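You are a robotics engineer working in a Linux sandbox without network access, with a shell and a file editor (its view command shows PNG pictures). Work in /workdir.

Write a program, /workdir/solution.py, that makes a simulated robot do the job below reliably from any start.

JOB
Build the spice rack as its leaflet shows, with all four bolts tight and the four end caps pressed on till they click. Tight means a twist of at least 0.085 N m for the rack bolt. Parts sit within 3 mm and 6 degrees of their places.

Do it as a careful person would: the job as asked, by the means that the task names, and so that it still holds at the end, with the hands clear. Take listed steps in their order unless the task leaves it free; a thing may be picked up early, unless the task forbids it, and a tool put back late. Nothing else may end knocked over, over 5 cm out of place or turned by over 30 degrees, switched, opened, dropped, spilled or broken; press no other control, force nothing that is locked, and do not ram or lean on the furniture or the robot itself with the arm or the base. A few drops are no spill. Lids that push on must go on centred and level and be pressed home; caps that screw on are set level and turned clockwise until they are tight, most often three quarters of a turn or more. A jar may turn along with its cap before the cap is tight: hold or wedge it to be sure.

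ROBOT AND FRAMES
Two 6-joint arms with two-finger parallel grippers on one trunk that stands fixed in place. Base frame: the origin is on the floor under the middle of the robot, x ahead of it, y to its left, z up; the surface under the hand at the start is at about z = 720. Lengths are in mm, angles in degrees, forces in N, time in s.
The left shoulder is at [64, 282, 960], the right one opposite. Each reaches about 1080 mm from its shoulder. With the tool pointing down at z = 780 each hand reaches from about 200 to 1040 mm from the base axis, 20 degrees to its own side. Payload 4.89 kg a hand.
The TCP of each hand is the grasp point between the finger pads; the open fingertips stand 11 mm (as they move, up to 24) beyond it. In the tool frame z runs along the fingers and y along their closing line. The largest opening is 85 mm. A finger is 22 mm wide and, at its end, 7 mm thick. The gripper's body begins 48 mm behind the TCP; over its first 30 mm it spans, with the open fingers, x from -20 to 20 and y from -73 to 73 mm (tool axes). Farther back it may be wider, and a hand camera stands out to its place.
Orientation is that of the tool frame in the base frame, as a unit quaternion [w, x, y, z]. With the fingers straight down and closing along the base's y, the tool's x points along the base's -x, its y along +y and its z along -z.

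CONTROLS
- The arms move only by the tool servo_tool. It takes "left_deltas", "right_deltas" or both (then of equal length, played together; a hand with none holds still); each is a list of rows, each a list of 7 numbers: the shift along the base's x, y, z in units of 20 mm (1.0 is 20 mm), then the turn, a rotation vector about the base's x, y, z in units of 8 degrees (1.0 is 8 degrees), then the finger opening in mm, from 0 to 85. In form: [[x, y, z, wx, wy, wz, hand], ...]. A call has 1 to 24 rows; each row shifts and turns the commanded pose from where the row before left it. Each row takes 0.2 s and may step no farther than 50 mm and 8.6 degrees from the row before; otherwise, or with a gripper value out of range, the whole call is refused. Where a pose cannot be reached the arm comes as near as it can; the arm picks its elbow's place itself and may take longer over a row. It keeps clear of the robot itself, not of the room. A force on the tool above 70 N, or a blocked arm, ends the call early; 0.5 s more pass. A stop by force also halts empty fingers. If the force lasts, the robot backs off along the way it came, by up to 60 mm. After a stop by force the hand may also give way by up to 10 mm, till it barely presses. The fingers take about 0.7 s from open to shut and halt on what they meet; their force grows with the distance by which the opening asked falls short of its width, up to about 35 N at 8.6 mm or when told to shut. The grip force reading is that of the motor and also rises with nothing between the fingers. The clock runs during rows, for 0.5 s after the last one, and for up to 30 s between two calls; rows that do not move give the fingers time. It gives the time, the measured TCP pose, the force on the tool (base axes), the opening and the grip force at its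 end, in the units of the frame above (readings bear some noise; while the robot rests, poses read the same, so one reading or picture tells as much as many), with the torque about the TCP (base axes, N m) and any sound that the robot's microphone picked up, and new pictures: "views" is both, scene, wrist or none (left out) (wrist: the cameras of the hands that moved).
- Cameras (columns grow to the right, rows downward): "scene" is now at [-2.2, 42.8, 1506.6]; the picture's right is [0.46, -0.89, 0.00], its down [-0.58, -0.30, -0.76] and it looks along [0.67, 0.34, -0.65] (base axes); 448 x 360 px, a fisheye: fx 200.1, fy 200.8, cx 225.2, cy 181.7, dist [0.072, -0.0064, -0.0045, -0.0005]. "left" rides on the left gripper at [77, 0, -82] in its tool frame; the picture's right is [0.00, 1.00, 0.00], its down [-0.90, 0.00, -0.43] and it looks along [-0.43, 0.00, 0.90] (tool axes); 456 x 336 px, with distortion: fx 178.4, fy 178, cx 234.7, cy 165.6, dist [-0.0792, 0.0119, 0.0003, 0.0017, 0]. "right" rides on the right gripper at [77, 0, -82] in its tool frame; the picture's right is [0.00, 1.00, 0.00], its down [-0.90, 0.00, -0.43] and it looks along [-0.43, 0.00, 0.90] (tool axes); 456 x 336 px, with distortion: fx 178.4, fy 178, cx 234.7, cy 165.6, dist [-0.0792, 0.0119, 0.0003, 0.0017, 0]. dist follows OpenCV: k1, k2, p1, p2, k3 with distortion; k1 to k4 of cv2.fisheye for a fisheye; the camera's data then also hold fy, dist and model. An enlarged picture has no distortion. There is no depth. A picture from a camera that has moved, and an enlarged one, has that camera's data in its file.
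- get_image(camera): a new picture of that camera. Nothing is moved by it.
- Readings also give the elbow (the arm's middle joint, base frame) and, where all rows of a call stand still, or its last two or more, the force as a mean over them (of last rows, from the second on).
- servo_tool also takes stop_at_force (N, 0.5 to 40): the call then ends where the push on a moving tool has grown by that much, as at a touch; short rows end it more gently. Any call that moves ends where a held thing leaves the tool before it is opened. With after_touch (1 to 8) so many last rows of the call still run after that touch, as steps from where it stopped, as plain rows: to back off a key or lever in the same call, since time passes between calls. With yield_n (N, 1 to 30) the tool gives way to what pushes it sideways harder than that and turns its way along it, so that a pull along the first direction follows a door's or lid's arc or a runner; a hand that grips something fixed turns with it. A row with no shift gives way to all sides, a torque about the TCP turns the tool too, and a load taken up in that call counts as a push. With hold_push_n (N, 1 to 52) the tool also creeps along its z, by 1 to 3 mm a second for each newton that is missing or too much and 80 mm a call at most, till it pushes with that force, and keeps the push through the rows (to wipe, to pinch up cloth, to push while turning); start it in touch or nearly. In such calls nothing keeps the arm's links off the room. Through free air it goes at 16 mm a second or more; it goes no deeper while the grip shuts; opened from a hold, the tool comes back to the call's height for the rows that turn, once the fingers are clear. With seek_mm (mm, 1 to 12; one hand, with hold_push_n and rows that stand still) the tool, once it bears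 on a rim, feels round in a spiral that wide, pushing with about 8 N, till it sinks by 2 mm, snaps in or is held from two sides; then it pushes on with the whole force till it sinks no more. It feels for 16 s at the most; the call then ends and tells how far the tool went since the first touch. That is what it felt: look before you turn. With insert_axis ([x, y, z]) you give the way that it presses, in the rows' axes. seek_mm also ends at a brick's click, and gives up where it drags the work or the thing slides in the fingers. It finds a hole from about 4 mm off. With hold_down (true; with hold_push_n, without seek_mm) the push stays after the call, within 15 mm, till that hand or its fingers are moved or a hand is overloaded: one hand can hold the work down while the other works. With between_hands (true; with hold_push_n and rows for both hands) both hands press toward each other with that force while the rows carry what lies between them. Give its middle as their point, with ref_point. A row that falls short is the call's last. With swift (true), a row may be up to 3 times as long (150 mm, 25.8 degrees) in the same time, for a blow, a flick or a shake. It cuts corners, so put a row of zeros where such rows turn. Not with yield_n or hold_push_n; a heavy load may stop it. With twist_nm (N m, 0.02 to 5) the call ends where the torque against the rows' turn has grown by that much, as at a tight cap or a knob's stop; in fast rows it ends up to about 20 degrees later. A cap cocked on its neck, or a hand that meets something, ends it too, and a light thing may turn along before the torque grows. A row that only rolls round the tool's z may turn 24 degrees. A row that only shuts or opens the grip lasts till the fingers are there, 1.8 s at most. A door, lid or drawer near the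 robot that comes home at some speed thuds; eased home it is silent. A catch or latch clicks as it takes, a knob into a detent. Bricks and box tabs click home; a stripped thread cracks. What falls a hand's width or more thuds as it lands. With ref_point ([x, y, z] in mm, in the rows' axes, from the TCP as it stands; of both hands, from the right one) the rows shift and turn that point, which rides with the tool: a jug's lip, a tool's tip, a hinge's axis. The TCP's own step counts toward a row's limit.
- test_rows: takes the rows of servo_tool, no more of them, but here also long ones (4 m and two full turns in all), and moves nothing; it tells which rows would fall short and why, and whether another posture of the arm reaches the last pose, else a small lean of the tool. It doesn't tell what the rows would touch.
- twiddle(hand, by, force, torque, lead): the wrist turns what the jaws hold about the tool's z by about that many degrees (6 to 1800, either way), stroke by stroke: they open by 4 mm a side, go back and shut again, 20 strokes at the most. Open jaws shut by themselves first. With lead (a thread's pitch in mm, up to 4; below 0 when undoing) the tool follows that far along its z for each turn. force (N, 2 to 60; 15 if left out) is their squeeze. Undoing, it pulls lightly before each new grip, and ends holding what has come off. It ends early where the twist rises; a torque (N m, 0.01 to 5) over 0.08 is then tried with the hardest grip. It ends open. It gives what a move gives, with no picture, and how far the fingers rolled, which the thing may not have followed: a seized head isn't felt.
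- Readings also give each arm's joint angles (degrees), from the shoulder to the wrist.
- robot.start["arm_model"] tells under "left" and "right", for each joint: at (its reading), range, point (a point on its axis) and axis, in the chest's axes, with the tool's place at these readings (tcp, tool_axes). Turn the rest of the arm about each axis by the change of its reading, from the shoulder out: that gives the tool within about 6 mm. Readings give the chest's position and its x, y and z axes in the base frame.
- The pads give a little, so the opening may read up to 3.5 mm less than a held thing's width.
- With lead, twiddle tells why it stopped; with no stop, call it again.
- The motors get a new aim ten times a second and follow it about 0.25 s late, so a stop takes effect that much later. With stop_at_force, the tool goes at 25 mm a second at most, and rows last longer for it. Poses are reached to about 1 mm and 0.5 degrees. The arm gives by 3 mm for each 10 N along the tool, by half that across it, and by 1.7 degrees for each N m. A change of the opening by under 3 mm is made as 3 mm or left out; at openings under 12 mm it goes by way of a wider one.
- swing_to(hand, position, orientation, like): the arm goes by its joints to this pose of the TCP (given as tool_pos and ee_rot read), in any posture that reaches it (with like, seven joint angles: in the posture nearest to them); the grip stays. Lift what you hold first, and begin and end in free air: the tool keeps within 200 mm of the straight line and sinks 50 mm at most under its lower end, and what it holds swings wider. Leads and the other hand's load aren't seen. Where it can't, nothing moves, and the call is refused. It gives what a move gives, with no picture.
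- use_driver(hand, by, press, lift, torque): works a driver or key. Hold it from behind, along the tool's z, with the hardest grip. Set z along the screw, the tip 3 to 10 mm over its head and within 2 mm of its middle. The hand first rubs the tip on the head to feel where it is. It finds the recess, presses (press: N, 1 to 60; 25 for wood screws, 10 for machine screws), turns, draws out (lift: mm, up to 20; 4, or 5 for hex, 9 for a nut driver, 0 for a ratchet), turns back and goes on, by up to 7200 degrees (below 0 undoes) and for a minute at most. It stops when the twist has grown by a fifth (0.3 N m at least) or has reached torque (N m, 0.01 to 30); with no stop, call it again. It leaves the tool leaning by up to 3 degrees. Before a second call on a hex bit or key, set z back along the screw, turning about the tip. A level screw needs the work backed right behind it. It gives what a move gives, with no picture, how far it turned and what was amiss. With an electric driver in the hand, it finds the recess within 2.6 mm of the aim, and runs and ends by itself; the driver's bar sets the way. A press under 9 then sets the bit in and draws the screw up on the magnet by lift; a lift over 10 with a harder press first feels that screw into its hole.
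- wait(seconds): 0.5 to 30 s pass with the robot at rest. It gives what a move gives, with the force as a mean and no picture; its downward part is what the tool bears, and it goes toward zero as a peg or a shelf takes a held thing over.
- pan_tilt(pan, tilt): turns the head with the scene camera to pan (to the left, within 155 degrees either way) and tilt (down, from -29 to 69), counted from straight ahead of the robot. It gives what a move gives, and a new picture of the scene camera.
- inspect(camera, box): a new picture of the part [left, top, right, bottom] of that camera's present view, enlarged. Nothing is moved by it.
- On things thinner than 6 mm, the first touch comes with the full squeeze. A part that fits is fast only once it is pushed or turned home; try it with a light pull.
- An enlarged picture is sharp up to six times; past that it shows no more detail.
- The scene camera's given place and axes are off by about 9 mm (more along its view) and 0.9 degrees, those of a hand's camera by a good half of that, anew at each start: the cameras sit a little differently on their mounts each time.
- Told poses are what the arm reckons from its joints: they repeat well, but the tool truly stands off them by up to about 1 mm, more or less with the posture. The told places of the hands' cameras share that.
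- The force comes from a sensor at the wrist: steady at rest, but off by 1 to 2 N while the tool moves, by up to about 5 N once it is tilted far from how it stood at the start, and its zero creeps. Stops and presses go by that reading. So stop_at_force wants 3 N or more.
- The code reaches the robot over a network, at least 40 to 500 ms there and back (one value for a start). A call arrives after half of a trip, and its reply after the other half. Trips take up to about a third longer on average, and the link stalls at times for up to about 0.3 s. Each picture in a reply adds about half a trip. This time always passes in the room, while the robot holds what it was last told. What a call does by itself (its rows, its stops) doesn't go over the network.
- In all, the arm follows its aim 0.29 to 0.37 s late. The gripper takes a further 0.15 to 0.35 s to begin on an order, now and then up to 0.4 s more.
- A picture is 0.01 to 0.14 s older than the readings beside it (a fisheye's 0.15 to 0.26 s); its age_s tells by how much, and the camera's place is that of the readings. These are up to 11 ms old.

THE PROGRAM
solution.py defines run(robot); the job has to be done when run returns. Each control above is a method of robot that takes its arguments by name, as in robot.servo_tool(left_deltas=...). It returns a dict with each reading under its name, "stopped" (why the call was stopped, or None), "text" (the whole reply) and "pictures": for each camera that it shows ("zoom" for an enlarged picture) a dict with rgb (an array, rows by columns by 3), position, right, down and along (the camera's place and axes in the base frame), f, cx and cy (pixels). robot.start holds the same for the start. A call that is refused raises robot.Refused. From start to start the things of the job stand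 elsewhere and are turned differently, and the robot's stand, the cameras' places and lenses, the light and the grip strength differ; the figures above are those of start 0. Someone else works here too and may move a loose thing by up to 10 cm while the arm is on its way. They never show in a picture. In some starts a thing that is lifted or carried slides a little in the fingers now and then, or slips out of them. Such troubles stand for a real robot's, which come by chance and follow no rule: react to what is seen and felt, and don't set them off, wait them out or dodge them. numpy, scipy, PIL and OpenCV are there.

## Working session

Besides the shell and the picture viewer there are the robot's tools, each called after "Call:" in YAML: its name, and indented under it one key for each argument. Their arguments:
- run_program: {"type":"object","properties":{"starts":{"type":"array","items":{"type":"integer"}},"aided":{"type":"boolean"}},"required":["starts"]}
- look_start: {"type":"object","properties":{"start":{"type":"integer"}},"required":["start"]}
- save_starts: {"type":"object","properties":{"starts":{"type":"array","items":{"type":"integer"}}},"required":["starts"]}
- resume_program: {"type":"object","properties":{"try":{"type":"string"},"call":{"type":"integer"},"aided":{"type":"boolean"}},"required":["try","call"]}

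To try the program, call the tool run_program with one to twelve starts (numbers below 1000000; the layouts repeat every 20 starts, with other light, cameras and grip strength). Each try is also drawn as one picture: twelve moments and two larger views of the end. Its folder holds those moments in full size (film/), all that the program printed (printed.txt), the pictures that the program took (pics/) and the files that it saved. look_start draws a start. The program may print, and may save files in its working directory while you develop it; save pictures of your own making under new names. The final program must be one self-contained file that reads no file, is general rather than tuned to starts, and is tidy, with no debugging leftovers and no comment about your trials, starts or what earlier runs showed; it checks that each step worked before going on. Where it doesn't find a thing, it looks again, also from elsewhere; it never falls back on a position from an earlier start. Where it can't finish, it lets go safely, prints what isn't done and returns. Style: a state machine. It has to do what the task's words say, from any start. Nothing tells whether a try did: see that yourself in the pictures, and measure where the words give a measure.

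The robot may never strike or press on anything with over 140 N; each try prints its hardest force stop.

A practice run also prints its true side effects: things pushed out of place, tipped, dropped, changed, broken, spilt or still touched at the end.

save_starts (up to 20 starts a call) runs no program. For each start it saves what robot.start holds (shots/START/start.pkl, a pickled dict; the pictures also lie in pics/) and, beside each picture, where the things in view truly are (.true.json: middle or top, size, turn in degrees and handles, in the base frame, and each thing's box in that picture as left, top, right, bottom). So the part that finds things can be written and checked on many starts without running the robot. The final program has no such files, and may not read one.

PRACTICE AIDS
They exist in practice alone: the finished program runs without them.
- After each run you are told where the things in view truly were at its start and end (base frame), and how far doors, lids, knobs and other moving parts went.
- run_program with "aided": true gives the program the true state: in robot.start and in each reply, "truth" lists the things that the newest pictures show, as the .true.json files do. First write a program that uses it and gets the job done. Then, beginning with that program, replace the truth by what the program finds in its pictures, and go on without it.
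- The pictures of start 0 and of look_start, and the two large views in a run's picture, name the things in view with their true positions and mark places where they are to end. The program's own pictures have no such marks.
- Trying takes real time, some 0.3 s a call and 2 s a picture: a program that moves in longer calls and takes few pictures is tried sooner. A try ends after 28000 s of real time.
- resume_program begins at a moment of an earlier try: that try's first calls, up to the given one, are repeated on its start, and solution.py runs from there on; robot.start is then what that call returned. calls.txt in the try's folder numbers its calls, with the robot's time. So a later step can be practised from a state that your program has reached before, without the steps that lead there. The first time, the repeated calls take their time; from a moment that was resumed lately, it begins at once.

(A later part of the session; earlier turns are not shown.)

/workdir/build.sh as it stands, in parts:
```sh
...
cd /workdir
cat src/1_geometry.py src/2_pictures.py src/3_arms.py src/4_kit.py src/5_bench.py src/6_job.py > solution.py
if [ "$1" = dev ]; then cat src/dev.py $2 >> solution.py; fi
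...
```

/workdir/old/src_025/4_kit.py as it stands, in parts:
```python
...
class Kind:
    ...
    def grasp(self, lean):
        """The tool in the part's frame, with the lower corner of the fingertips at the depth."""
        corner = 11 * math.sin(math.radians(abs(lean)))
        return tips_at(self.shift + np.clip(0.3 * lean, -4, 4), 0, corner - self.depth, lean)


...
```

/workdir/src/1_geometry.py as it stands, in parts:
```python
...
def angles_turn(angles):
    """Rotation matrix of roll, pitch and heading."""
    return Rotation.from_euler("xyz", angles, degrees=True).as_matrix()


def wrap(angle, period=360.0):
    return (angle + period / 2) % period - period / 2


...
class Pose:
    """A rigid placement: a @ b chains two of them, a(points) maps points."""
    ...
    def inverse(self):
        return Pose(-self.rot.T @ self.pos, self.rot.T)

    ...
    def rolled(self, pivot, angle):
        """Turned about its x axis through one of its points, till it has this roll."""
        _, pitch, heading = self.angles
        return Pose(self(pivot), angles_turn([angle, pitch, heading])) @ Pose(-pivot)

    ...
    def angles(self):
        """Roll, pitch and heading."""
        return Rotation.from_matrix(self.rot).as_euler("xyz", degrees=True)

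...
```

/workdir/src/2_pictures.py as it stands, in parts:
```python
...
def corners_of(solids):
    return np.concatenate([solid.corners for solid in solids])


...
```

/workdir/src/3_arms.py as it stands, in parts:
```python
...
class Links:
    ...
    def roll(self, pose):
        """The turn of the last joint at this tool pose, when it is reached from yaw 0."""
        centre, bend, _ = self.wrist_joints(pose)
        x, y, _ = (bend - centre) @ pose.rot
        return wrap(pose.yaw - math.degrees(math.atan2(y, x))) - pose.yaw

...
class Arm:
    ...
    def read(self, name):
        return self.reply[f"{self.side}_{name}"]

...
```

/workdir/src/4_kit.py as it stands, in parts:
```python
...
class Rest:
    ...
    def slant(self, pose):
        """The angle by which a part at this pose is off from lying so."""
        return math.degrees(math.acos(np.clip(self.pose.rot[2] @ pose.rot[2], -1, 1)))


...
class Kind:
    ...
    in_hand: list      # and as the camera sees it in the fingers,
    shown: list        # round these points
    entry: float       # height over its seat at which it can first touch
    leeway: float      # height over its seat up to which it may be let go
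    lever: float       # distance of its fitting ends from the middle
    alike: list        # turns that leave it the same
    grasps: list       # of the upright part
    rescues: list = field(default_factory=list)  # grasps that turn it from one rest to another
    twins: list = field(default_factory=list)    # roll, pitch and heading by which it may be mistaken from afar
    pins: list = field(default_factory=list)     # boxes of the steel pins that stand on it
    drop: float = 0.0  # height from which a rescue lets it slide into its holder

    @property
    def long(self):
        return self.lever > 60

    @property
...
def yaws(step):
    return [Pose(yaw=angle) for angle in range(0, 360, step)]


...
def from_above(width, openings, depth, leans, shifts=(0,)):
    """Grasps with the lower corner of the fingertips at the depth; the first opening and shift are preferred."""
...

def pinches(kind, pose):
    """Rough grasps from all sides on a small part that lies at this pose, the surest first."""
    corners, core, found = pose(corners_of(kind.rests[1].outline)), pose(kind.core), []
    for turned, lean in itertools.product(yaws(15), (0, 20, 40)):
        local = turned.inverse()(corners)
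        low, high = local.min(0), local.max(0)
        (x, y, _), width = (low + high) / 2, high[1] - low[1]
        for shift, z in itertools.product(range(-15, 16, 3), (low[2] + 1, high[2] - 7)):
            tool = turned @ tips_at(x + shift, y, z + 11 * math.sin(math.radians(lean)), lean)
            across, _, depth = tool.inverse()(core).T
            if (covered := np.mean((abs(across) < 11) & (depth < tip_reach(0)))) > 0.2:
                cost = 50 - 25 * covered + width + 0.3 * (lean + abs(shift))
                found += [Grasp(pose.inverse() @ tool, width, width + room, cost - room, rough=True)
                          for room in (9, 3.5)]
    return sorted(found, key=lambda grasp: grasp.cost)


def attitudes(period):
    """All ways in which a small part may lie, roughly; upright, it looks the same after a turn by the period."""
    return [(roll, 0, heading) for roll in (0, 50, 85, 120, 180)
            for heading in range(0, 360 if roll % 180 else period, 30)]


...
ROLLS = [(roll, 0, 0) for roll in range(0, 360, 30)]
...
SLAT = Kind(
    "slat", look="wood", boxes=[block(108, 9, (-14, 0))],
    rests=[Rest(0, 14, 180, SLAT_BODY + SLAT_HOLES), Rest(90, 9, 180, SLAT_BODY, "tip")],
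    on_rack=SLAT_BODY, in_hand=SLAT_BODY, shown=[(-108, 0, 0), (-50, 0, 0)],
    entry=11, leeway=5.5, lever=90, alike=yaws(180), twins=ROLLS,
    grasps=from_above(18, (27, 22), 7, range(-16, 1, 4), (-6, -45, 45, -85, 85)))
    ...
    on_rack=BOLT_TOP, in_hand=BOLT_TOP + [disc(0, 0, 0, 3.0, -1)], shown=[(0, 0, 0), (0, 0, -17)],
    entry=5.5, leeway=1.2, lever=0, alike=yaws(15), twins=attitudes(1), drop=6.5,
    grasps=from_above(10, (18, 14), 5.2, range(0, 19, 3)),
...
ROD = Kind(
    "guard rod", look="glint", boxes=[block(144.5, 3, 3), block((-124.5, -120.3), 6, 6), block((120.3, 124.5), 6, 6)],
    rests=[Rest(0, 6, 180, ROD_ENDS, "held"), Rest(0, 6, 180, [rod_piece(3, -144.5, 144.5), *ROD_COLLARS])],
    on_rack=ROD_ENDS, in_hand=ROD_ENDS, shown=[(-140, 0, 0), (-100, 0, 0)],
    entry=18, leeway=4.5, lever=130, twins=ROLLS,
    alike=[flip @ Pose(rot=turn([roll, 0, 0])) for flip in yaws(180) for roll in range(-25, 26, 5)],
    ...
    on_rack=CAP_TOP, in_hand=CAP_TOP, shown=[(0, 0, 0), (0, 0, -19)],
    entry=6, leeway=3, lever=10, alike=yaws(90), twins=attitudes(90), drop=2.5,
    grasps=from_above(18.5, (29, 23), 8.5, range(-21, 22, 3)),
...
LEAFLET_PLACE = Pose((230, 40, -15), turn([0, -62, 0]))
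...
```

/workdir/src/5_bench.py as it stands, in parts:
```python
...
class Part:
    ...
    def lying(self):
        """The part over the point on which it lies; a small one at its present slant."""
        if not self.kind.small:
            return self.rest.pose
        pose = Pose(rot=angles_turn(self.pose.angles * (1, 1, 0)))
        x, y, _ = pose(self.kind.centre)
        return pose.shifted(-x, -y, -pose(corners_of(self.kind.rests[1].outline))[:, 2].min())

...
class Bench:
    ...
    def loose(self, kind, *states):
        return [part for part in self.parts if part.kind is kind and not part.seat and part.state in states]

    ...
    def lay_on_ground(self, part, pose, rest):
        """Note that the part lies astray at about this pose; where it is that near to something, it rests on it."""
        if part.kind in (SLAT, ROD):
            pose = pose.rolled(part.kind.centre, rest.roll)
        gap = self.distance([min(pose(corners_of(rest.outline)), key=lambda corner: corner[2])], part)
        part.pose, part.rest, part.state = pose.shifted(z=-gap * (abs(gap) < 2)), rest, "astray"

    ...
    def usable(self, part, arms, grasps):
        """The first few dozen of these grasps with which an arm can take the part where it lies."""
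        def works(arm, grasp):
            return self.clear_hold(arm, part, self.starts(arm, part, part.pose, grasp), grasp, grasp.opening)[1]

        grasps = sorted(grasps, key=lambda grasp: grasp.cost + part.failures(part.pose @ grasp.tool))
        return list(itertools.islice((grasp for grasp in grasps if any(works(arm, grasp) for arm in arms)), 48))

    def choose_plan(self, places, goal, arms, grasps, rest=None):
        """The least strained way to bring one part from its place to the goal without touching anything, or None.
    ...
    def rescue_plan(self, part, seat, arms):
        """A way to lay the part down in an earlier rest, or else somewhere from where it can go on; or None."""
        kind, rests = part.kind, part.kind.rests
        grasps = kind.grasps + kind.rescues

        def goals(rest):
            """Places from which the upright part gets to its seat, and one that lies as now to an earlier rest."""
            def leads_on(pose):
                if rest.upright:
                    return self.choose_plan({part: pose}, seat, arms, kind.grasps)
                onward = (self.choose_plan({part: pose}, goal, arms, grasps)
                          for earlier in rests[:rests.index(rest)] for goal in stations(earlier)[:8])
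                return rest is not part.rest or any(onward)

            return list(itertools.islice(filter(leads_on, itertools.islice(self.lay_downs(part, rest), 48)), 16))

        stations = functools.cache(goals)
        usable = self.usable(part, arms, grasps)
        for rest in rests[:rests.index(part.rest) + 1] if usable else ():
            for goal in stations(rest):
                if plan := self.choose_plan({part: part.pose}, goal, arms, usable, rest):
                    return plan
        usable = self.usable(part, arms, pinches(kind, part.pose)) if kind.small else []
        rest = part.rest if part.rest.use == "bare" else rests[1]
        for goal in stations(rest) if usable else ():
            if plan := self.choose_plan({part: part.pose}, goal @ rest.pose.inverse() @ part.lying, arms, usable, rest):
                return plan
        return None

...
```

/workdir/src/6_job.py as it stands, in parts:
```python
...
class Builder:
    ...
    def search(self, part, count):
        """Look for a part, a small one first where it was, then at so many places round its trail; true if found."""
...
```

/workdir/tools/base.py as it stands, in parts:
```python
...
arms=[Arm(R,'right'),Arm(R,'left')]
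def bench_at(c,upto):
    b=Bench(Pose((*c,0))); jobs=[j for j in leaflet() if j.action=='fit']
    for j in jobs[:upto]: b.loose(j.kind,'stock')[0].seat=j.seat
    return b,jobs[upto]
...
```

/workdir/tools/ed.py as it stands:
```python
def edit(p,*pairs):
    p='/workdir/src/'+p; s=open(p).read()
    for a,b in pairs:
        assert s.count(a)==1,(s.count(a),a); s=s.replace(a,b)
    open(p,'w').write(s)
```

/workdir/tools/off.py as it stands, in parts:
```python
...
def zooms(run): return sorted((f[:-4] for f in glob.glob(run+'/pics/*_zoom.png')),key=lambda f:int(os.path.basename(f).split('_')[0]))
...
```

```bash
cd /workdir && cp solution.py old/solution_044.py && ls runs/044_start126/pics | wc -l && cat tools/raw.py && ls runs/044_start126/pics | tail -8
```

```text
418
#!/usr/bin/env python3
"""raw.py cols scale run:pic,pic ..."""
exec(open('/workdir/tools/off.py').read())
ims=[]
for a in sys.argv[3:]:
    r,ps=a.split(':'); z=zooms(glob.glob('/workdir/runs/'+r+'*')[0])
    for p in map(int,ps.split(',')): ims.append(overlay(View(load(z[p-1]),735.),[],None,'%s p%d'%(r[-2:],p),float(sys.argv[2])))
sheet(ims,int(sys.argv[1]))
806_zoom.json
806_zoom.png
808_zoom.json
808_zoom.png
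810_zoom.json
810_zoom.png
813_zoom.json
813_zoom.png
```

View /workdir/runs/044_start126/film.png

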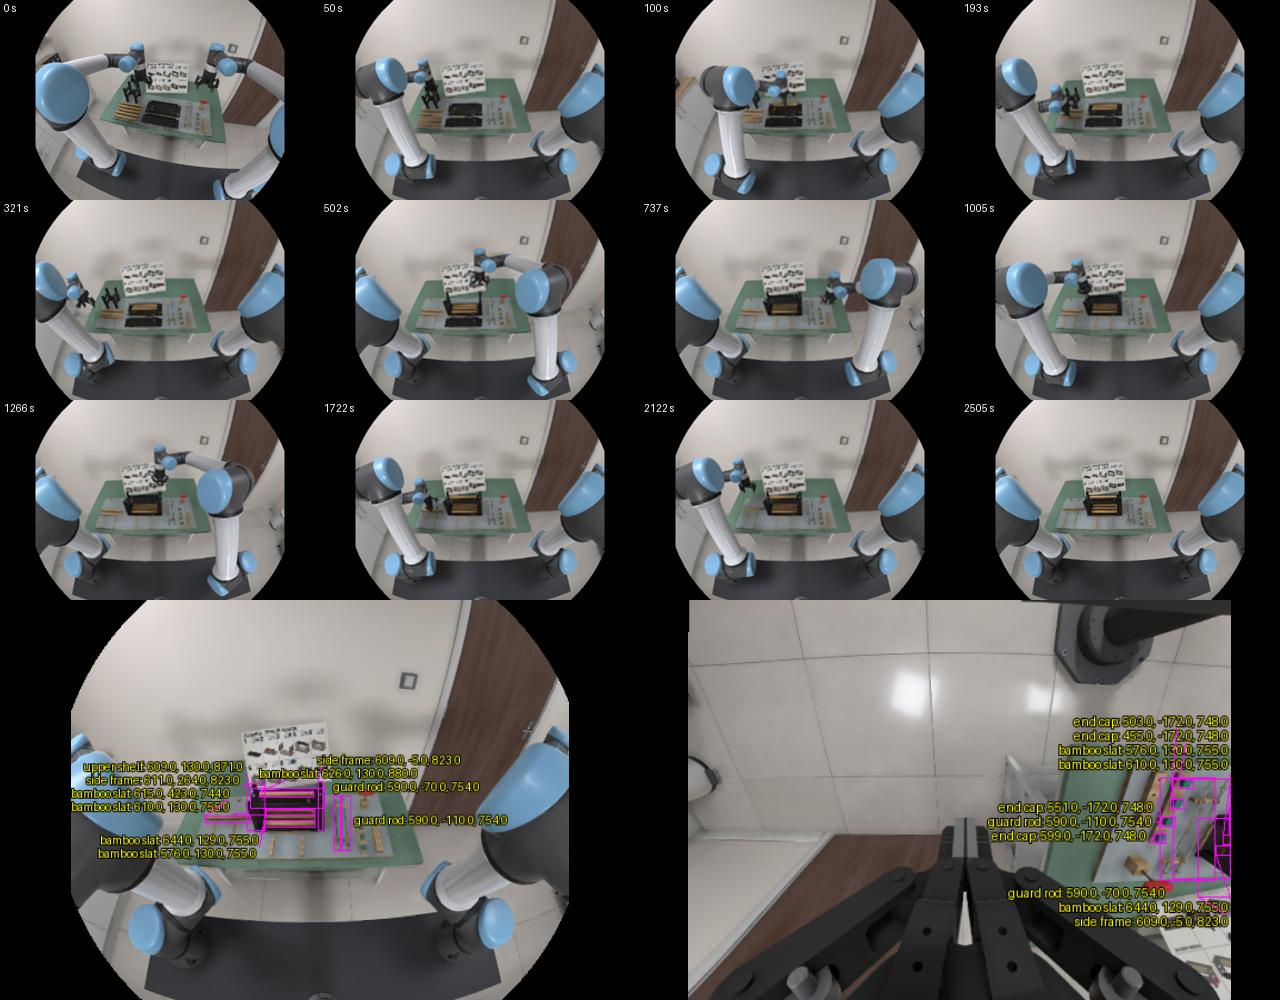

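```bash
cd /workdir && python3 - <<'E'
exec(open('/workdir/tools/off.py').read())
z=zooms('/workdir/runs/044_start126'); print(len(z)); print([(k+1,os.path.basename(p)[:3]) for k,p in enumerate(z)][-75:])
E
sed -n '520,750p' runs/044_start126/calls.txt | awk '{printf "%s:%s:%s ", $1,$2,substr($4,1,3)}' | fold -w 200; cat tools/off.py
```

```text
205
[(131, '561'), (132, '563'), (133, '565'), (134, '567'), (135, '569'), (136, '571'), (137, '573'), (138, '575'), (139, '577'), (140, '585'), (141, '642'), (142, '644'), (143, '646'), (144, '648'), (145, '650'), (146, '652'), (147, '654'), (148, '656'), (149, '658'), (150, '670'), (151, '672'), (152, '674'), (153, '676'), (154, '678'), (155, '681'), (156, '683'), (157, '685'), (158, '687'), (159, '698'), (160, '700'), (161, '702'), (162, '704'), (163, '706'), (164, '708'), (165, '710'), (166, '712'), (167, '714'), (168, '723'), (169, '725'), (170, '727'), (171, '729'), (172, '731'), (173, '733'), (174, '735'), (175, '737'), (176, '739'), (177, '744'), (178, '746'), (179, '748'), (180, '750'), (181, '752'), (182, '754'), (183, '756'), (184, '758'), (185, '760'), (186, '763'), (187, '765'), (188, '775'), (189, '777'), (190, '779'), (191, '781'), (192, '783'), (193, '785'), (194, '787'), (195, '789'), (196, '791'), (197, '796'), (198, '798'), (199, '800'), (200, '802'), (201, '804'), (202, '806'), (203, '808'), (204, '810'), (205, '813')]
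520:1898.5:ser 521:1904.4:ser 522:1906.7:ser 523:1907.3:ins 524:1909.0:ser 525:1910.7:ser 526:1912.5:ser 527:1914.3:ser 528:1916.2:ser 529:1917.9:ser 530:1919.4:ser 531:1922.0:ser 532:1923.8:ser 533:1
925.3:ser 534:1927.1:ser 535:1928.8:ser 536:1930.5:ser 537:1932.2:ser 538:1934.9:ser 539:1936.7:ser 540:1938.2:ser 541:1940.8:ser 542:1942.7:ser 543:1944.3:ser 544:1946.0:ser 545:1948.7:ser 546:1950.5
:ser 547:1952.0:ser 548:1953.8:ser 549:1955.5:ser 550:1957.2:ser 551:1959.0:ser 552:1961.5:ser 553:1963.2:ser 554:1964.7:ser 555:1966.5:ser 556:1968.3:ser 557:1971.0:ser 558:1972.7:ser 559:1974.2:ser 
560:1976.0:ser 561:1978.6:ser 562:1980.3:ser 563:1981.8:ser 564:1984.4:ser 565:1986.1:ser 566:1992.0:ser 567:1994.4:ser 568:1995.9:ser 569:1997.7:ser 570:1999.4:ser 571:2001.2:ser 572:2003.0:ser 573:2
006.6:ser 574:2008.3:ser 575:2010.4:ser 576:2015.2:ser 577:2017.0:ser 578:2017.4:ins 579:2021.0:ser 580:2021.4:ins 581:2024.1:ser 582:2024.6:ins 583:2028.4:ser 584:2028.9:ins 585:2032.1:ser 586:2032.5
:ins 587:2041.1:ser 588:2041.7:ins 589:2044.8:ser 590:2045.3:ins 591:2049.0:ser 592:2049.6:ins 593:2052.7:ser 594:2053.1:ins 595:2070.1:ser 596:2071.8:ser 597:2073.4:ser 598:2075.2:ser 599:2076.9:ser 
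600:2081.0:ser 601:2084.5:ser 602:2086.7:ser 603:2088.4:ser 604:2093.1:ser 605:2094.9:ser 606:2095.4:ins 607:2099.0:ser 608:2099.6:ins 609:2102.4:ser 610:2102.9:ins 611:2106.7:ser 612:2107.2:ins 613:2
110.3:ser 614:2110.8:ins 615:2121.5:ser 616:2121.9:ins 617:2125.2:ser 618:2125.6:ins 619:2129.6:ser 620:2130.0:ins 621:2133.1:ser 622:2133.6:ins 623:2151.0:ser 624:2152.8:ser 625:2154.6:ser 626:2156.3
:ser 627:2158.1:ser 628:2161.7:ser 629:2165.2:ser 630:2167.3:ser 631:2172.1:ser 632:2173.9:ser 633:2174.3:ins 634:2177.8:ser 635:2178.4:ins 636:2181.2:ser 637:2181.6:ins 638:2185.3:ser 639:2185.8:ins 
640:2188.9:ser 641:2189.4:ins 642:2199.4:ser 643:2200.0:ins 644:2203.2:ser 645:2203.7:ins 646:2207.7:ser 647:2208.1:ins 648:2211.4:ser 649:2211.8:ins 650:2230.5:ser 651:2234.4:ser 652:2237.9:ser 653:2
240.0:ser 654:2241.6:ser 655:2246.4:ser 656:2248.1:ser 657:2248.5:ins 658:2252.0:ser 659:2252.5:ins 660:2255.3:ser 661:2255.8:ins 662:2259.6:ser 663:2260.0:ins 664:2263.2:ser 665:2263.8:ins 666:2273.9
:ser 667:2274.4:ins 668:2277.5:ser 669:2278.0:ins 670:2281.9:ser 671:2282.3:ins 672:2285.5:ser 673:2286.0:ins 674:2300.9:ser 675:2303.1:ser 676:2306.6:ser 677:2309.0:ser 678:2309.4:ins 679:2312.7:ser 
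680:2313.2:ins 681:2315.9:ser 682:2316.4:ins 683:2320.1:ser 684:2320.7:ins 685:2323.8:ser 686:2324.2:ins 687:2334.1:ser 688:2334.6:ins 689:2337.8:ser 690:2338.2:ins 691:2342.0:ser 692:2342.5:ins 693:2
345.6:ser 694:2346.1:ins 695:2362.8:ser 696:2363.3:ins 697:2366.2:ser 698:2366.7:ins 699:2372.0:ser 700:2373.8:ser 701:2375.5:ser 702:2378.2:ser 703:2379.9:ser 704:2381.7:ser 705:2383.8:ser 706:2388.4
:ser 707:2389.9:ser 708:2390.4:ins 709:2394.0:ser 710:2394.4:ins 711:2397.3:ser 712:2397.9:ins 713:2401.6:ser 714:2402.0:ins 715:2405.2:ser 716:2405.7:ins 717:2416.7:ser 718:2417.2:ins 719:2420.4:ser 
720:2420.8:ins 721:2424.6:ser 722:2425.0:ins 723:2428.2:ser 724:2428.6:ins 725:2441.8:ser 726:2444.0:ser 727:2447.3:ser 728:2449.5:ser 729:2450.2:ins 730:2453.6:ser 731:2454.1:ins 732:2456.9:ser 733:2
457.4:ins 734:2461.2:ser 735:2461.6:ins 736:2464.8:ser 737:2465.3:ins 738:2476.3:ser 739:2476.8:ins 740:2479.9:ser 741:2480.3:ins 742:2484.4:ser 743:2484.9:ins 744:2488.0:ser 745:2488.6:ins 746:2504.6
:ser """offline helpers"""
import json,glob,pickle,sys,os
for f in ('1_geometry','2_pictures','3_arms','4_kit','5_bench','6_job'): exec(open('/workdir/src/%s.py'%f).read())
np.set_printoptions(precision=2,suppress=True,linewidth=200)
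KINDS={k.name:k for k in (SLAT,FRAME,SHELF,BOLT,ROD,CAP)}
def load(f):
    p=json.load(open(f+'.json')); p={k:(np.array(v) if isinstance(v,list) else v) for k,v in p.items()}
    p['rgb']=cv2.imread(f+'.png')[...,::-1].copy(); return p
def zooms(run): return sorted((f[:-4] for f in glob.glob(run+'/pics/*_zoom.png')),key=lambda f:int(os.path.basename(f).split('_')[0]))
def recs(run):
    z=zooms(run); out=pickle.load(open(run+'/rec.pkl','rb'))
    for r in out:
        if 'pic' in r: r['pics']=[r['pic']]; r['cams']=[r['cam']]
        r['files']=[z[p-1] for p in r['pics']]; r['run']=run
    return out
def views_of(r):
    out=[]
    for f,c in zip(r['files'],r['cams']):
        v=View(load(f),735.); v.camera=Pose(*c); out.append(v)
    return out
def solids_of(r):
    k=KINDS[r['kind']]; return k.on_rack if r.get('rest') is None else k.rests[r['rest']].outline
def overlay(view,solids,pose,text='',s=1.0,gamma=.7):
    im=(255*(view.picture['rgb']/255.)**gamma).astype(np.uint8); im=cv2.resize(im,None,fx=s,fy=s)
    for _,_,px,_ in edges_of(view,solids,pose):
        for u in (px+.5)*s-.5: cv2.circle(im,(int(u[0]*16),int(u[1]*16)),14,(255,0,0),-1,cv2.LINE_AA,4)
    cv2.putText(im,text,(2,12),0,.42,(255,255,0)); return im
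def sheet(ims,cols,out='/tmp/m.png'):
    w=max(i.shape[1] for i in ims); rows=[]
    for k in range(0,len(ims),cols):
        h=max(i.shape[0] for i in ims[k:k+cols]); R=np.zeros((h+2,(w+2)*cols,3),np.uint8)
        for j,i in enumerate(ims[k:k+cols]): R[:i.shape[0],j*(w+2):j*(w+2)+i.shape[1]]=i
        rows.append(R)
    cv2.imwrite(out,np.vstack(rows)[...,::-1])
```

```bash
cd /workdir && python3 tools/raw.py 4 0.85 044_start126:124,125,133,134,140,146,147,155,156,164,165,173,182,193,202,203
```

```text
(no output)
```

View /tmp/m.png

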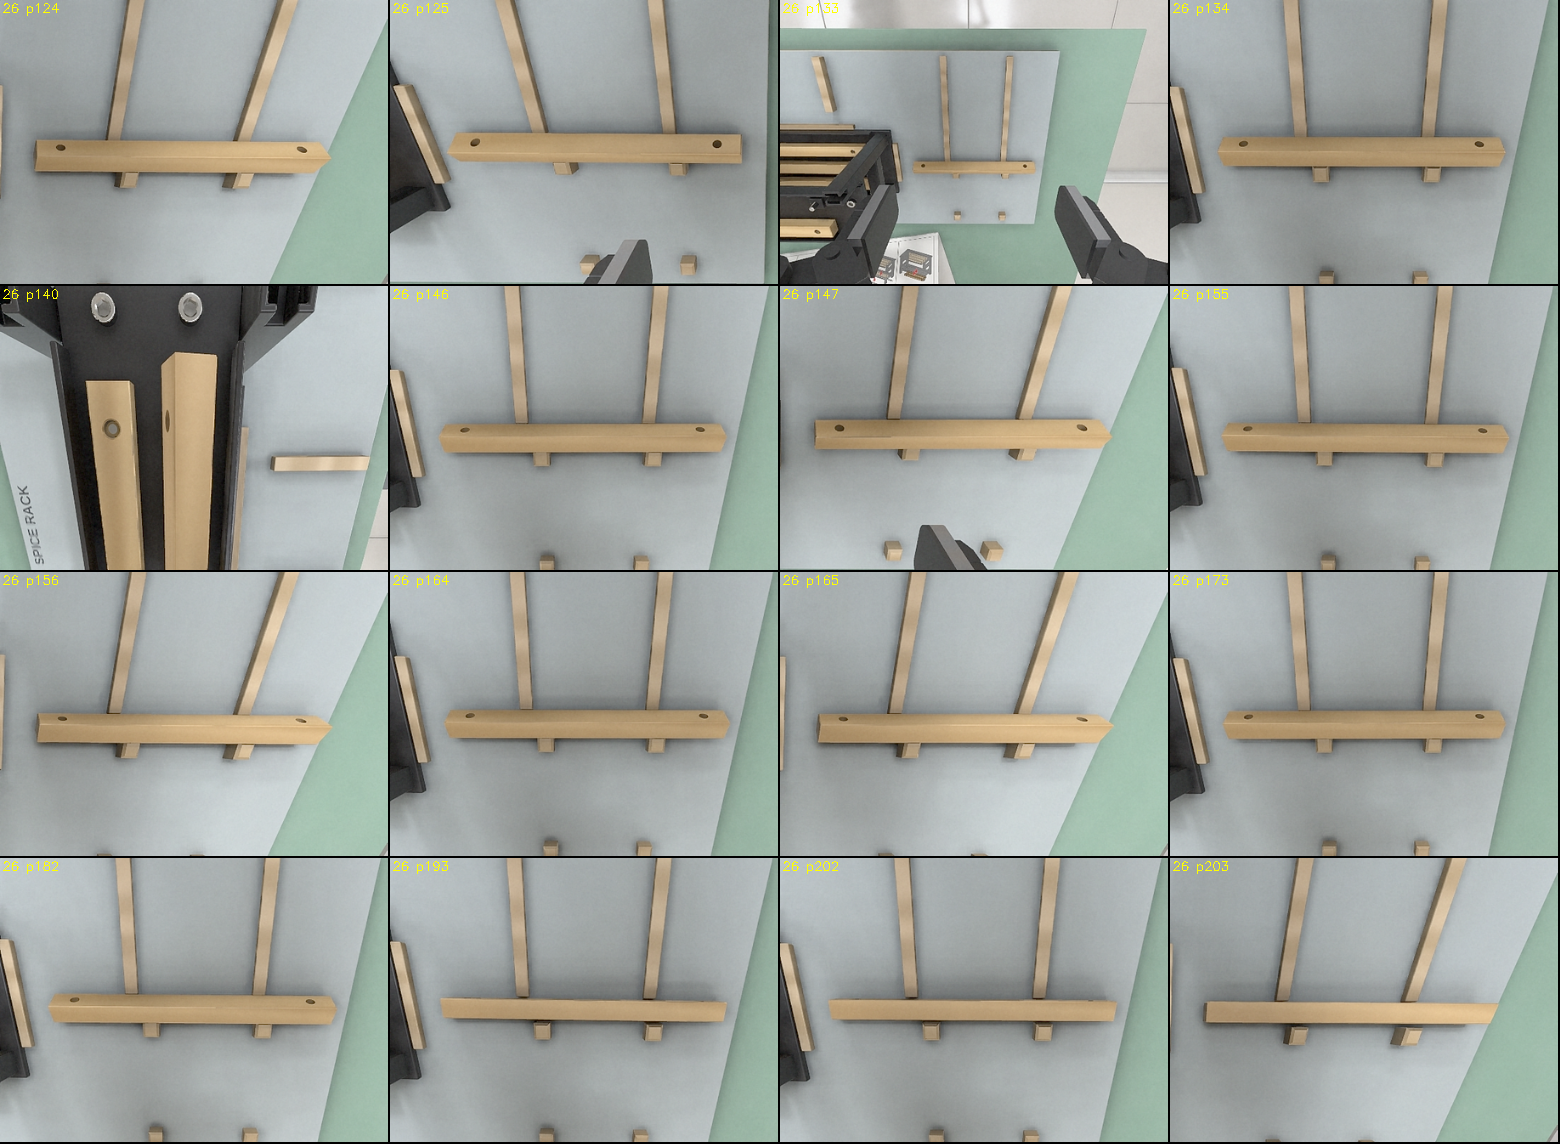

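```bash
cd /workdir && python3 - <<'E'
import glob,re
rows=[]
for f in sorted(glob.glob('runs/0[3-4]*/log.txt')):
    kind=None; last=None
    for l in open(f):
        m=re.search(r'JOB \w+ ([a-z ]+) \[',l)
        if m: kind=m.group(1)
        if 'identify' in l: last=l
        if kind=='slat' and 'examine' in l and 'True' in l and last:
            m=re.search(r'views \[(.*?)\] \[(.*?)\] rest (\S+) (\S+) (.*)',last)
            if m: print(f[5:16],m.group(1).split()[2],m.group(2).split(),m.group(3),m.group(4),re.sub(r'.*yaw \S+','',m.group(5)))
E
echo; grep -h "feel True" runs/04[0-3]*/log.txt runs/03[6-8]*/log.txt | sed 's/.* o //; s/ F.*//' | sort -n | uniq -c | awk '{printf "%s:%s ",$2,$1}'
```

```text
032_start12 19.4 ['-2.', '-0.', '90.'] 0 2.14/1.00  tilt 0
032_start9/ 19.6 ['-0.', '-0.', '87.'] 0 2.02/1.00  tilt 0
034_start6/ 19.6 ['0.', '0.', '80.'] 0 2.18/1.00  tilt 0
042_start6/ 19.7 ['0.', '0.', '-82.'] 0 2.28/1.00  tilt 0
043_start5/ 26.4 ['40.', '-1.', '90.'] 0 1.42/1.00  tilt 140
043_start5/ 14.7 ['93.', '-3.', '78.'] 1 1.53/0.98  tilt 89
043_start5/ 21. ['-8.', '-1.', '75.'] 0 1.39/0.92  tilt 0
043_start5/ 19.4 ['2.', '-3.', '76.'] 0 1.82/0.96  tilt 177

0.0:1 5.6:4 5.9:2 6.0:7 6.1:2 8.4:4 8.5:2 8.8:4 9.2:2 9.6:11 9.7:3 17.9:21 18.0:36 18.1:17 18.4:9 18.7:6 18.8:20 18.9:66 19.1:1 19.2:4 78.8:17 78.9:1 
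```

```bash
cd /workdir && python3 - <<'E'
exec(open('/workdir/tools/off.py').read())
for r in ('132','130'):
    z=zooms('/workdir/runs/044_start'+r); n=[int(os.path.basename(p)[:3]) for p in z]
    print(r,len(z),[(k+1,n[k],n[k+1]-n[k]) for k in range(len(n)-1) if n[k+1]-n[k]>12])
E
```

```text
132 124 [(14, 52, 13), (19, 81, 13), (47, 207, 25), (71, 339, 19), (74, 362, 22), (77, 388, 18), (80, 410, 21), (89, 470, 56)]
130 150 [(14, 49, 14), (89, 368, 20), (100, 424, 18), (103, 447, 19), (106, 471, 20), (109, 495, 21)]
```

```bash
cd /workdir && python3 tools/raw.py 4 0.85 044_start132:82,83,84,85,86,87,88,89,90,91,92,93,94,95,96,97; python3 - <<'E'
import glob,re
for f in sorted(glob.glob('/workdir/runs/0[0-3]*/log.txt')):
    n=sum('DROP slat' in l for l in open(f))
    if n: print(f,n)
E
```

```text
/workdir/runs/029_start21/log.txt 1
/workdir/runs/029_start35/log.txt 3
```

View /tmp/m.png

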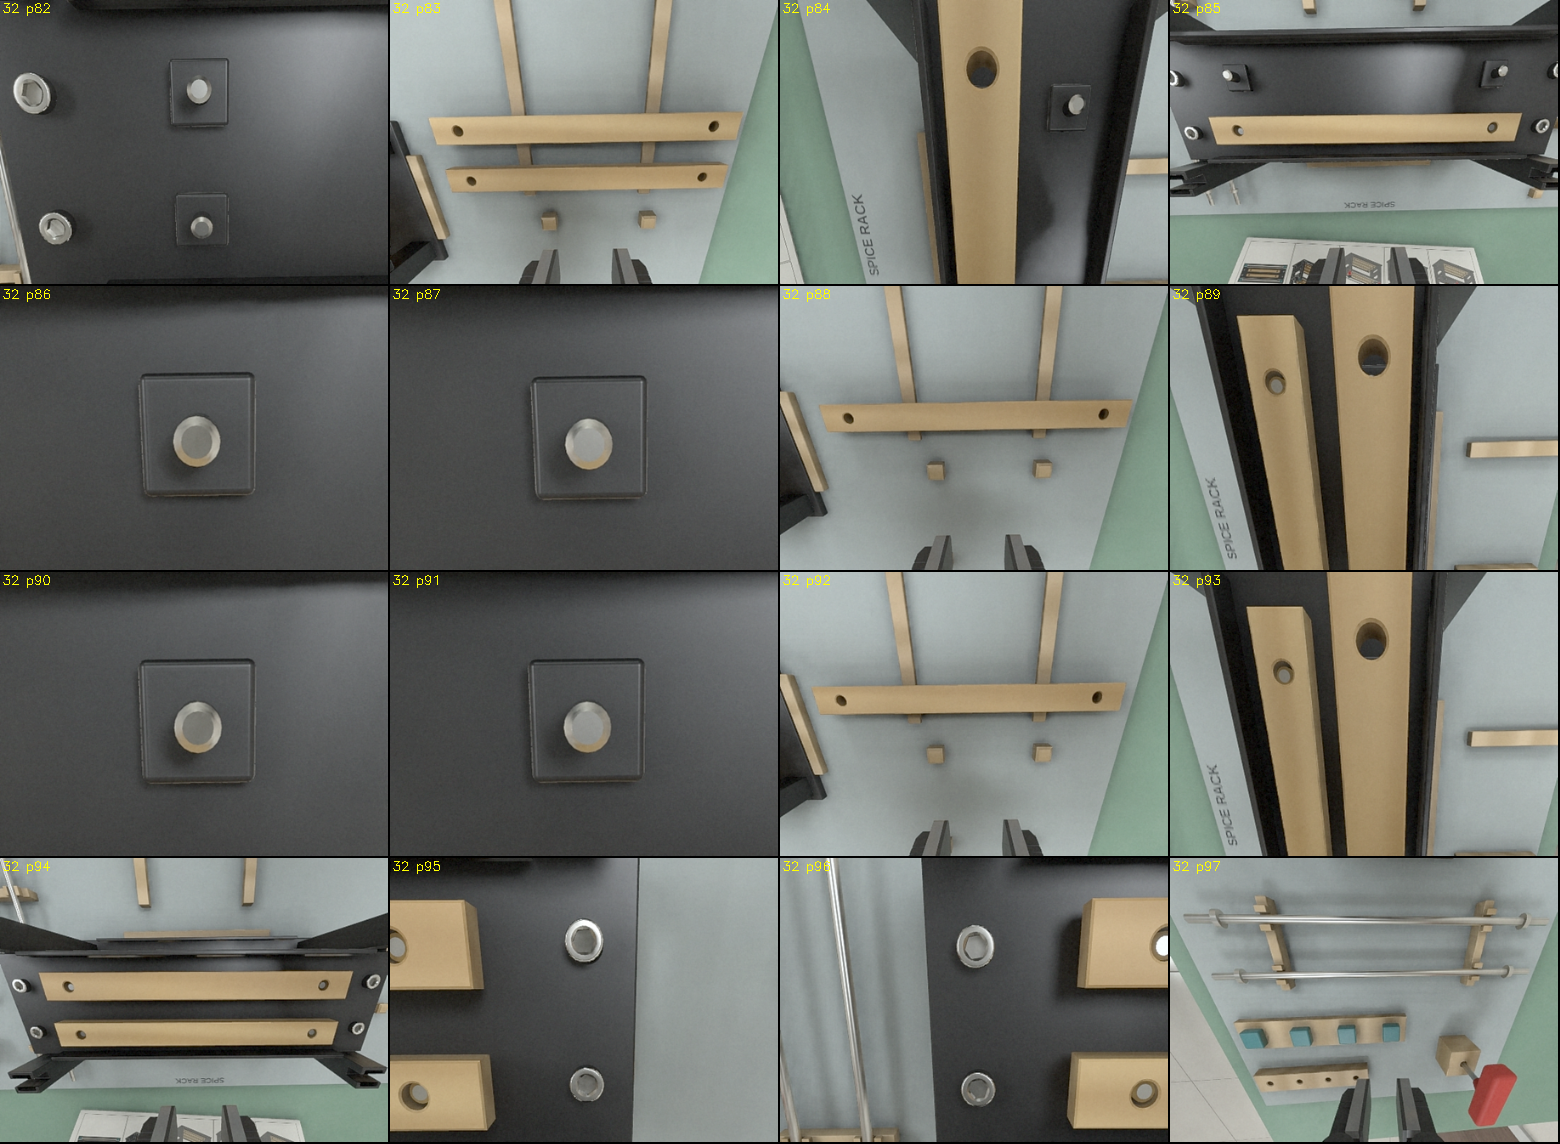

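```bash
cd /workdir && python3 - <<'E'
exec(open('/workdir/tools/ed.py').read())
edit('4_kit.py',('''def attitudes(period):''','''def cross_pinches(kind, pose):
    """Rough grasps with a level closing line across a long part that lies at this pose, whatever its roll."""
    level = pose.inverse() @ pose.rolled(kind.centre, 0)
    _, y, z = level.inverse()(corners_of(kind.rests[1].outline)).T
    width = np.ptp(y)
    found = from_above(width, (width + 9, width + 4), -z.min() - 2.5, (-16, -8, 0), (0, -25, 25, -75, 75))
    return [replace(grasp, tool=level @ turned @ grasp.tool, rough=True) for grasp in found for turned in yaws(180)]


def attitudes(period):'''),
('''    twins: list = field(default_factory=list)    # roll''','''    pinches: object = None                       # a function that gives rough grasps for moving it aside
    twins: list = field(default_factory=list)    # roll'''),
('lever=90, alike=yaws(180), twins=ROLLS,','lever=90, alike=yaws(180), twins=ROLLS, pinches=cross_pinches,'),
('twins=attitudes(1), drop=6.5,','twins=attitudes(1), pinches=round_pinches, drop=6.5,'),
('twins=attitudes(90), drop=2.5,','twins=attitudes(90), pinches=round_pinches, drop=2.5,'),
('def pinches(kind, pose):\n    """Rough grasps from all','def round_pinches(kind, pose):\n    """Rough grasps from all'))
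edit('5_bench.py',('''        """The part over the point on which it lies; a small one at its present slant."""
        if not self.kind.small:
            return self.rest.pose
        pose = Pose(rot=angles_turn(self.pose.angles * (1, 1, 0)))''','''        """The part over the point on which it lies; one that can be pinched keeps its present slant."""
        if not self.kind.pinches:
            return self.rest.pose
        pose = Pose(rot=angles_turn(self.pose.angles * (1, self.kind.small, 0)))'''),
('''        if part.kind in (SLAT, ROD):
            pose = pose.rolled''','''        if part.kind is ROD or (part.kind is SLAT and abs(wrap(pose.angles[0] - rest.roll)) < 15):
            pose = pose.rolled'''),
('''        usable = self.usable(part, arms, pinches(kind, part.pose)) if kind.small else []
        rest = part.rest if part.rest.use == "bare" else rests[1]
''','''        usable = self.usable(part, arms, kind.pinches(kind, part.pose)) if kind.pinches else []
        rest = next(rest for rest in (part.rest, *rests) if rest.use == "bare")
'''))
E
cat tools/mc.py
```

```text
exec(open('/workdir/tools/base.py').read())
import collections
rng=np.random.default_rng(int(sys.argv[2]) if len(sys.argv)>2 else 0)
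CASES={'bolt':(7,1,60),'boltup':(7,2,60),'cap1':(15,1,60),'cap2':(15,2,60),'cap3':(15,3,60),'boltshelf':(8,1,0),'cap2shelf':(15,2,0),'slat':(1,0,35),'rod':(12,1,35),'frame':(3,1,70),'side':(3,3,70),'down':(3,4,70),'side2':(4,3,70),'flat':(3,2,70),'flat2':(4,2,70),'frame2':(4,1,70),'shelf':(5,1,25)}
C=[(710,80),(660,-20),(760,130),(760,30),(610,130),(610,-20),(810,-70),(810,80),(710,30)]
for name in sys.argv[1].split(','):
    upto,ri,sig=CASES[name]; res=collections.Counter(); t=time.time(); bad=[]
    while sum(res.values())<int(os.environ.get('N',24)):
        c=C[rng.integers(len(C))]; b,j=bench_at(c,upto); k=j.kind; ps=b.loose(k,'stock'); p=ps[rng.integers(len(ps))]; rest=k.rests[ri]
        xy=p.home.pos[:2]+rng.normal(0,sig,2) if sig else np.array(c)+rng.uniform((-35,-145),(35,145))
        h=rng.uniform(0,360) if k.lever<60 else p.home.heading+rng.normal(0,10)
        ok=False
        for z in ((-15,0,6,8,10.4,16,22) if sig else (133,152)):
            pose=Pose((*xy,z),yaw=h)@rest.pose; P=pose(k.points); P[:,2]=np.maximum(P[:,2],z+.5)
            if b.distance(P,p)>0: ok=b.distance(P-(0,0,1.5),p)<0 and (k.lever>30 or b.distance([(*xy,z-1)],p)<0); break
        if not ok: continue
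        p.pose,p.rest,p.state=pose,rest,'astray'; seat=b.rack@j.seat
        A=arms if upto>4 else arms[1:]
        plan=b.choose_plan({p:pose},seat,A,k.grasps); r='direct'
        if not plan and rest.use!='tip':
            plan=b.rescue_plan(p,seat,A); r='rest%d%s'%(k.rests.index(plan.rest),'r' if plan.grasp.rough else '') if plan else ''
        if not plan:
            r='drag' if b.drag_path(p,max(A,key=lambda a:min(a.slack(hand_at(*pose.pos)),120))) else 'NONE'; bad.append((r,c,(xy-c).round().tolist(),z,round(h)))
        res[r]+=1
    print(name,dict(res),'%.0fs'%(time.time()-t),*bad[:8],sep='\n    ' if bad else ' ')
```

```bash
cd /workdir && cat tools/base.py; cat > tools/mcs.py <<'E'
exec(open('/workdir/tools/base.py').read())
import collections
C=[(710,80),(660,-20),(760,130),(760,30),(610,130),(610,-20),(810,-70),(810,80)]
for upto in (0,2,10,11):
  for c in C:
    out=[]
    for roll,x,z in ((45,6,0),(90,6,0),(135,6,0),(-40,-42,6)):
        b,j=bench_at(c,upto); k=j.kind; assert k is SLAT
        p=b.loose(k,'stock')[-1]
        if os.environ.get('L'): b.leaflet=b.board@LEAFLET_PLACE
        p.pose=Pose(rot=angles_turn([roll,0,90])); p.rest=k.rests[abs(roll)>50]; p.state='astray'
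        p.pose=Pose((c[0]+x,c[1]+295,z),yaw=90)@p.lying; seat=b.rack@j.seat
        A=arms if upto>4 else arms[1:]; t=time.time()
        plan=b.choose_plan({p:p.pose},seat,A,k.grasps); r='direct'
        if not plan:
            plan=b.rescue_plan(p,seat,A); r='NONE' if not plan else '%s %s h%.0f t%.0f/%.0f'%('r' if plan.grasp.rough else 'n',(plan.goal.pos-(*c,0)).round(),plan.goal.heading,(plan.start@plan.grasp.tool).tilt,(plan.goal@plan.grasp.tool).tilt)
        out.append('%s (%.0fs)'%(r,time.time()-t))
    print(upto,c,*out,sep=' | ')
E
L=1 python3 tools/mcs.py
```

```text
exec(open('/workdir/tools/off.py').read())
import time
st=pickle.load(open('/workdir/shots/4/start.pkl','rb'))
class R: start=st
arms=[Arm(R,'right'),Arm(R,'left')]
def bench_at(c,upto):
    b=Bench(Pose((*c,0))); jobs=[j for j in leaflet() if j.action=='fit']
    for j in jobs[:upto]: b.loose(j.kind,'stock')[0].seat=j.seat
    return b,jobs[upto]
def case(c,upto,pos,h,ri):
    b,j=bench_at(c,upto); p=b.loose(j.kind,'stock')[0]; rest=j.kind.rests[ri]
    p.pose=Pose(pos,turn([0,0,h])@rest.pose.rot); p.rest=rest; p.state='astray'
    return b,j,p
def vw(run,ps,level,mount):
    z=zooms('/workdir/runs/'+run); return [View(load(z[p-1]),level,np.array(mount)) for p in ps]
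def ev(v):
    e=v.channels['new']; im=v.picture['rgb'].copy()//2
    im[...,0]+=np.uint8(127*np.clip(e,0,1)); im[...,2]+=np.uint8(100*(e==0)); return im
0 | (710, 80) | NONE (1s) | NONE (0s) | NONE (0s) | NONE (1s)
0 | (660, -20) | NONE (1s) | NONE (0s) | NONE (0s) | NONE (1s)
0 | (760, 130) | NONE (0s) | NONE (0s) | NONE (0s) | NONE (1s)
0 | (760, 30) | NONE (0s) | NONE (0s) | NONE (0s) | NONE (1s)
0 | (610, 130) | NONE (0s) | NONE (0s) | NONE (0s) | NONE (1s)
0 | (610, -20) | NONE (0s) | NONE (0s) | NONE (0s) | NONE (1s)
0 | (810, -70) | NONE (0s) | NONE (0s) | NONE (0s) | NONE (1s)
0 | (810, 80) | NONE (0s) | NONE (0s) | NONE (0s) | NONE (1s)
2 | (710, 80) | NONE (0s) | NONE (0s) | NONE (0s) | NONE (1s)
2 | (660, -20) | NONE (0s) | NONE (0s) | NONE (0s) | NONE (1s)
2 | (760, 130) | NONE (0s) | NONE (0s) | NONE (0s) | NONE (1s)
2 | (760, 30) | NONE (0s) | NONE (0s) | NONE (0s) | NONE (1s)
2 | (610, 130) | NONE (1s) | NONE (0s) | NONE (0s) | NONE (1s)
2 | (610, -20) | NONE (1s) | NONE (0s) | NONE (0s) | NONE (1s)
2 | (810, -70) | NONE (0s) | NONE (0s) | NONE (0s) | NONE (1s)
2 | (810, 80) | NONE (0s) | NONE (0s) | NONE (0s) | NONE (1s)
10 | (710, 80) | r [ 65. 300.  16.] h90 t0/0 (2s) | r [ 67. 300.   9.] h90 t0/0 (1s) | r [ 65. 300.   6.] h90 t0/0 (2s) | NONE (1s)
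10 | (660, -20) | r [ 65. 300.  16.] h90 t0/0 (2s) | r [ 67. 300.   9.] h90 t0/0 (1s) | r [ 65. 300.   6.] h90 t0/0 (2s) | NONE (1s)
10 | (760, 130) | r [ 65. 300.  16.] h90 t0/0 (1s) | r [ 67. 300.   9.] h90 t0/0 (2s) | r [ 65. 300.   6.] h90 t0/0 (1s) | NONE (1s)
10 | (760, 30) | r [ 65. 300.  16.] h90 t0/0 (2s) | r [ 67. 300.   9.] h90 t0/0 (2s) | r [ 65. 300.   6.] h90 t0/0 (2s) | NONE (2s)
10 | (610, 130) | r [ 65. 300.  16.] h90 t0/0 (3s) | r [ 67. 300.   9.] h90 t0/0 (2s) | r [ 65. 300.   6.] h90 t0/0 (2s) | NONE (2s)
10 | (610, -20) | r [ 65. 300.  16.] h90 t0/0 (3s) | r [ 67. 300.   9.] h90 t0/0 (2s) | r [ 65. 300.   6.] h90 t0/0 (2s) | NONE (2s)
10 | (810, -70) | r [ 65. 300.  16.] h90 t0/0 (2s) | r [ 67. 300.   9.] h90 t0/0 (2s) | r [ 65. 300.   6.] h90 t0/0 (2s) | NONE (2s)
10 | (810, 80) | r [ 65. 300.  16.] h90 t0/0 (2s) | r [ 67. 300.   9.] h90 t0/0 (2s) | r [ 65. 300.   6.] h90 t0/0 (1s) | NONE (1s)
11 | (710, 80) | r [  0. 295.  16.] h0 t0/0 (2s) | r [  0. 293.   9.] h0 t0/0 (2s) | r [  0. 295.   6.] h0 t0/0 (2s) | direct (0s)
11 | (660, -20) | r [  0. 295.  16.] h0 t0/0 (2s) | r [  0. 293.   9.] h0 t0/0 (2s) | r [  0. 295.   6.] h0 t0/0 (2s) | direct (0s)
11 | (760, 130) | r [  0. 295.  16.] h0 t0/0 (2s) | r [  0. 293.   9.] h0 t0/0 (2s) | r [  0. 295.   6.] h0 t0/0 (2s) | direct (0s)
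11 | (760, 30) | r [  0. 295.  16.] h0 t0/0 (2s) | r [  0. 293.   9.] h0 t0/0 (2s) | r [  0. 295.   6.] h0 t0/0 (2s) | direct (0s)
11 | (610, 130) | r [  0. 295.  16.] h0 t0/0 (2s) | r [  0. 293.   9.] h0 t0/0 (2s) | r [  0. 295.   6.] h0 t0/0 (2s) | direct (0s)
11 | (610, -20) | r [  0. 295.  16.] h0 t0/0 (2s) | r [  0. 293.   9.] h0 t0/0 (2s) | r [  0. 295.   6.] h0 t0/0 (2s) | direct (0s)
11 | (810, -70) | r [  0. 295.  16.] h0 t0/0 (2s) | r [  0. 293.   9.] h0 t0/0 (2s) | r [  0. 295.   6.] h0 t0/0 (2s) | direct (0s)
11 | (810, 80) | r [  0. 295.  16.] h0 t0/0 (2s) | r [  0. 293.   9.] h0 t0/0 (2s) | r [  0. 295.   6.] h0 t0/0 (2s) | direct (0s)
```

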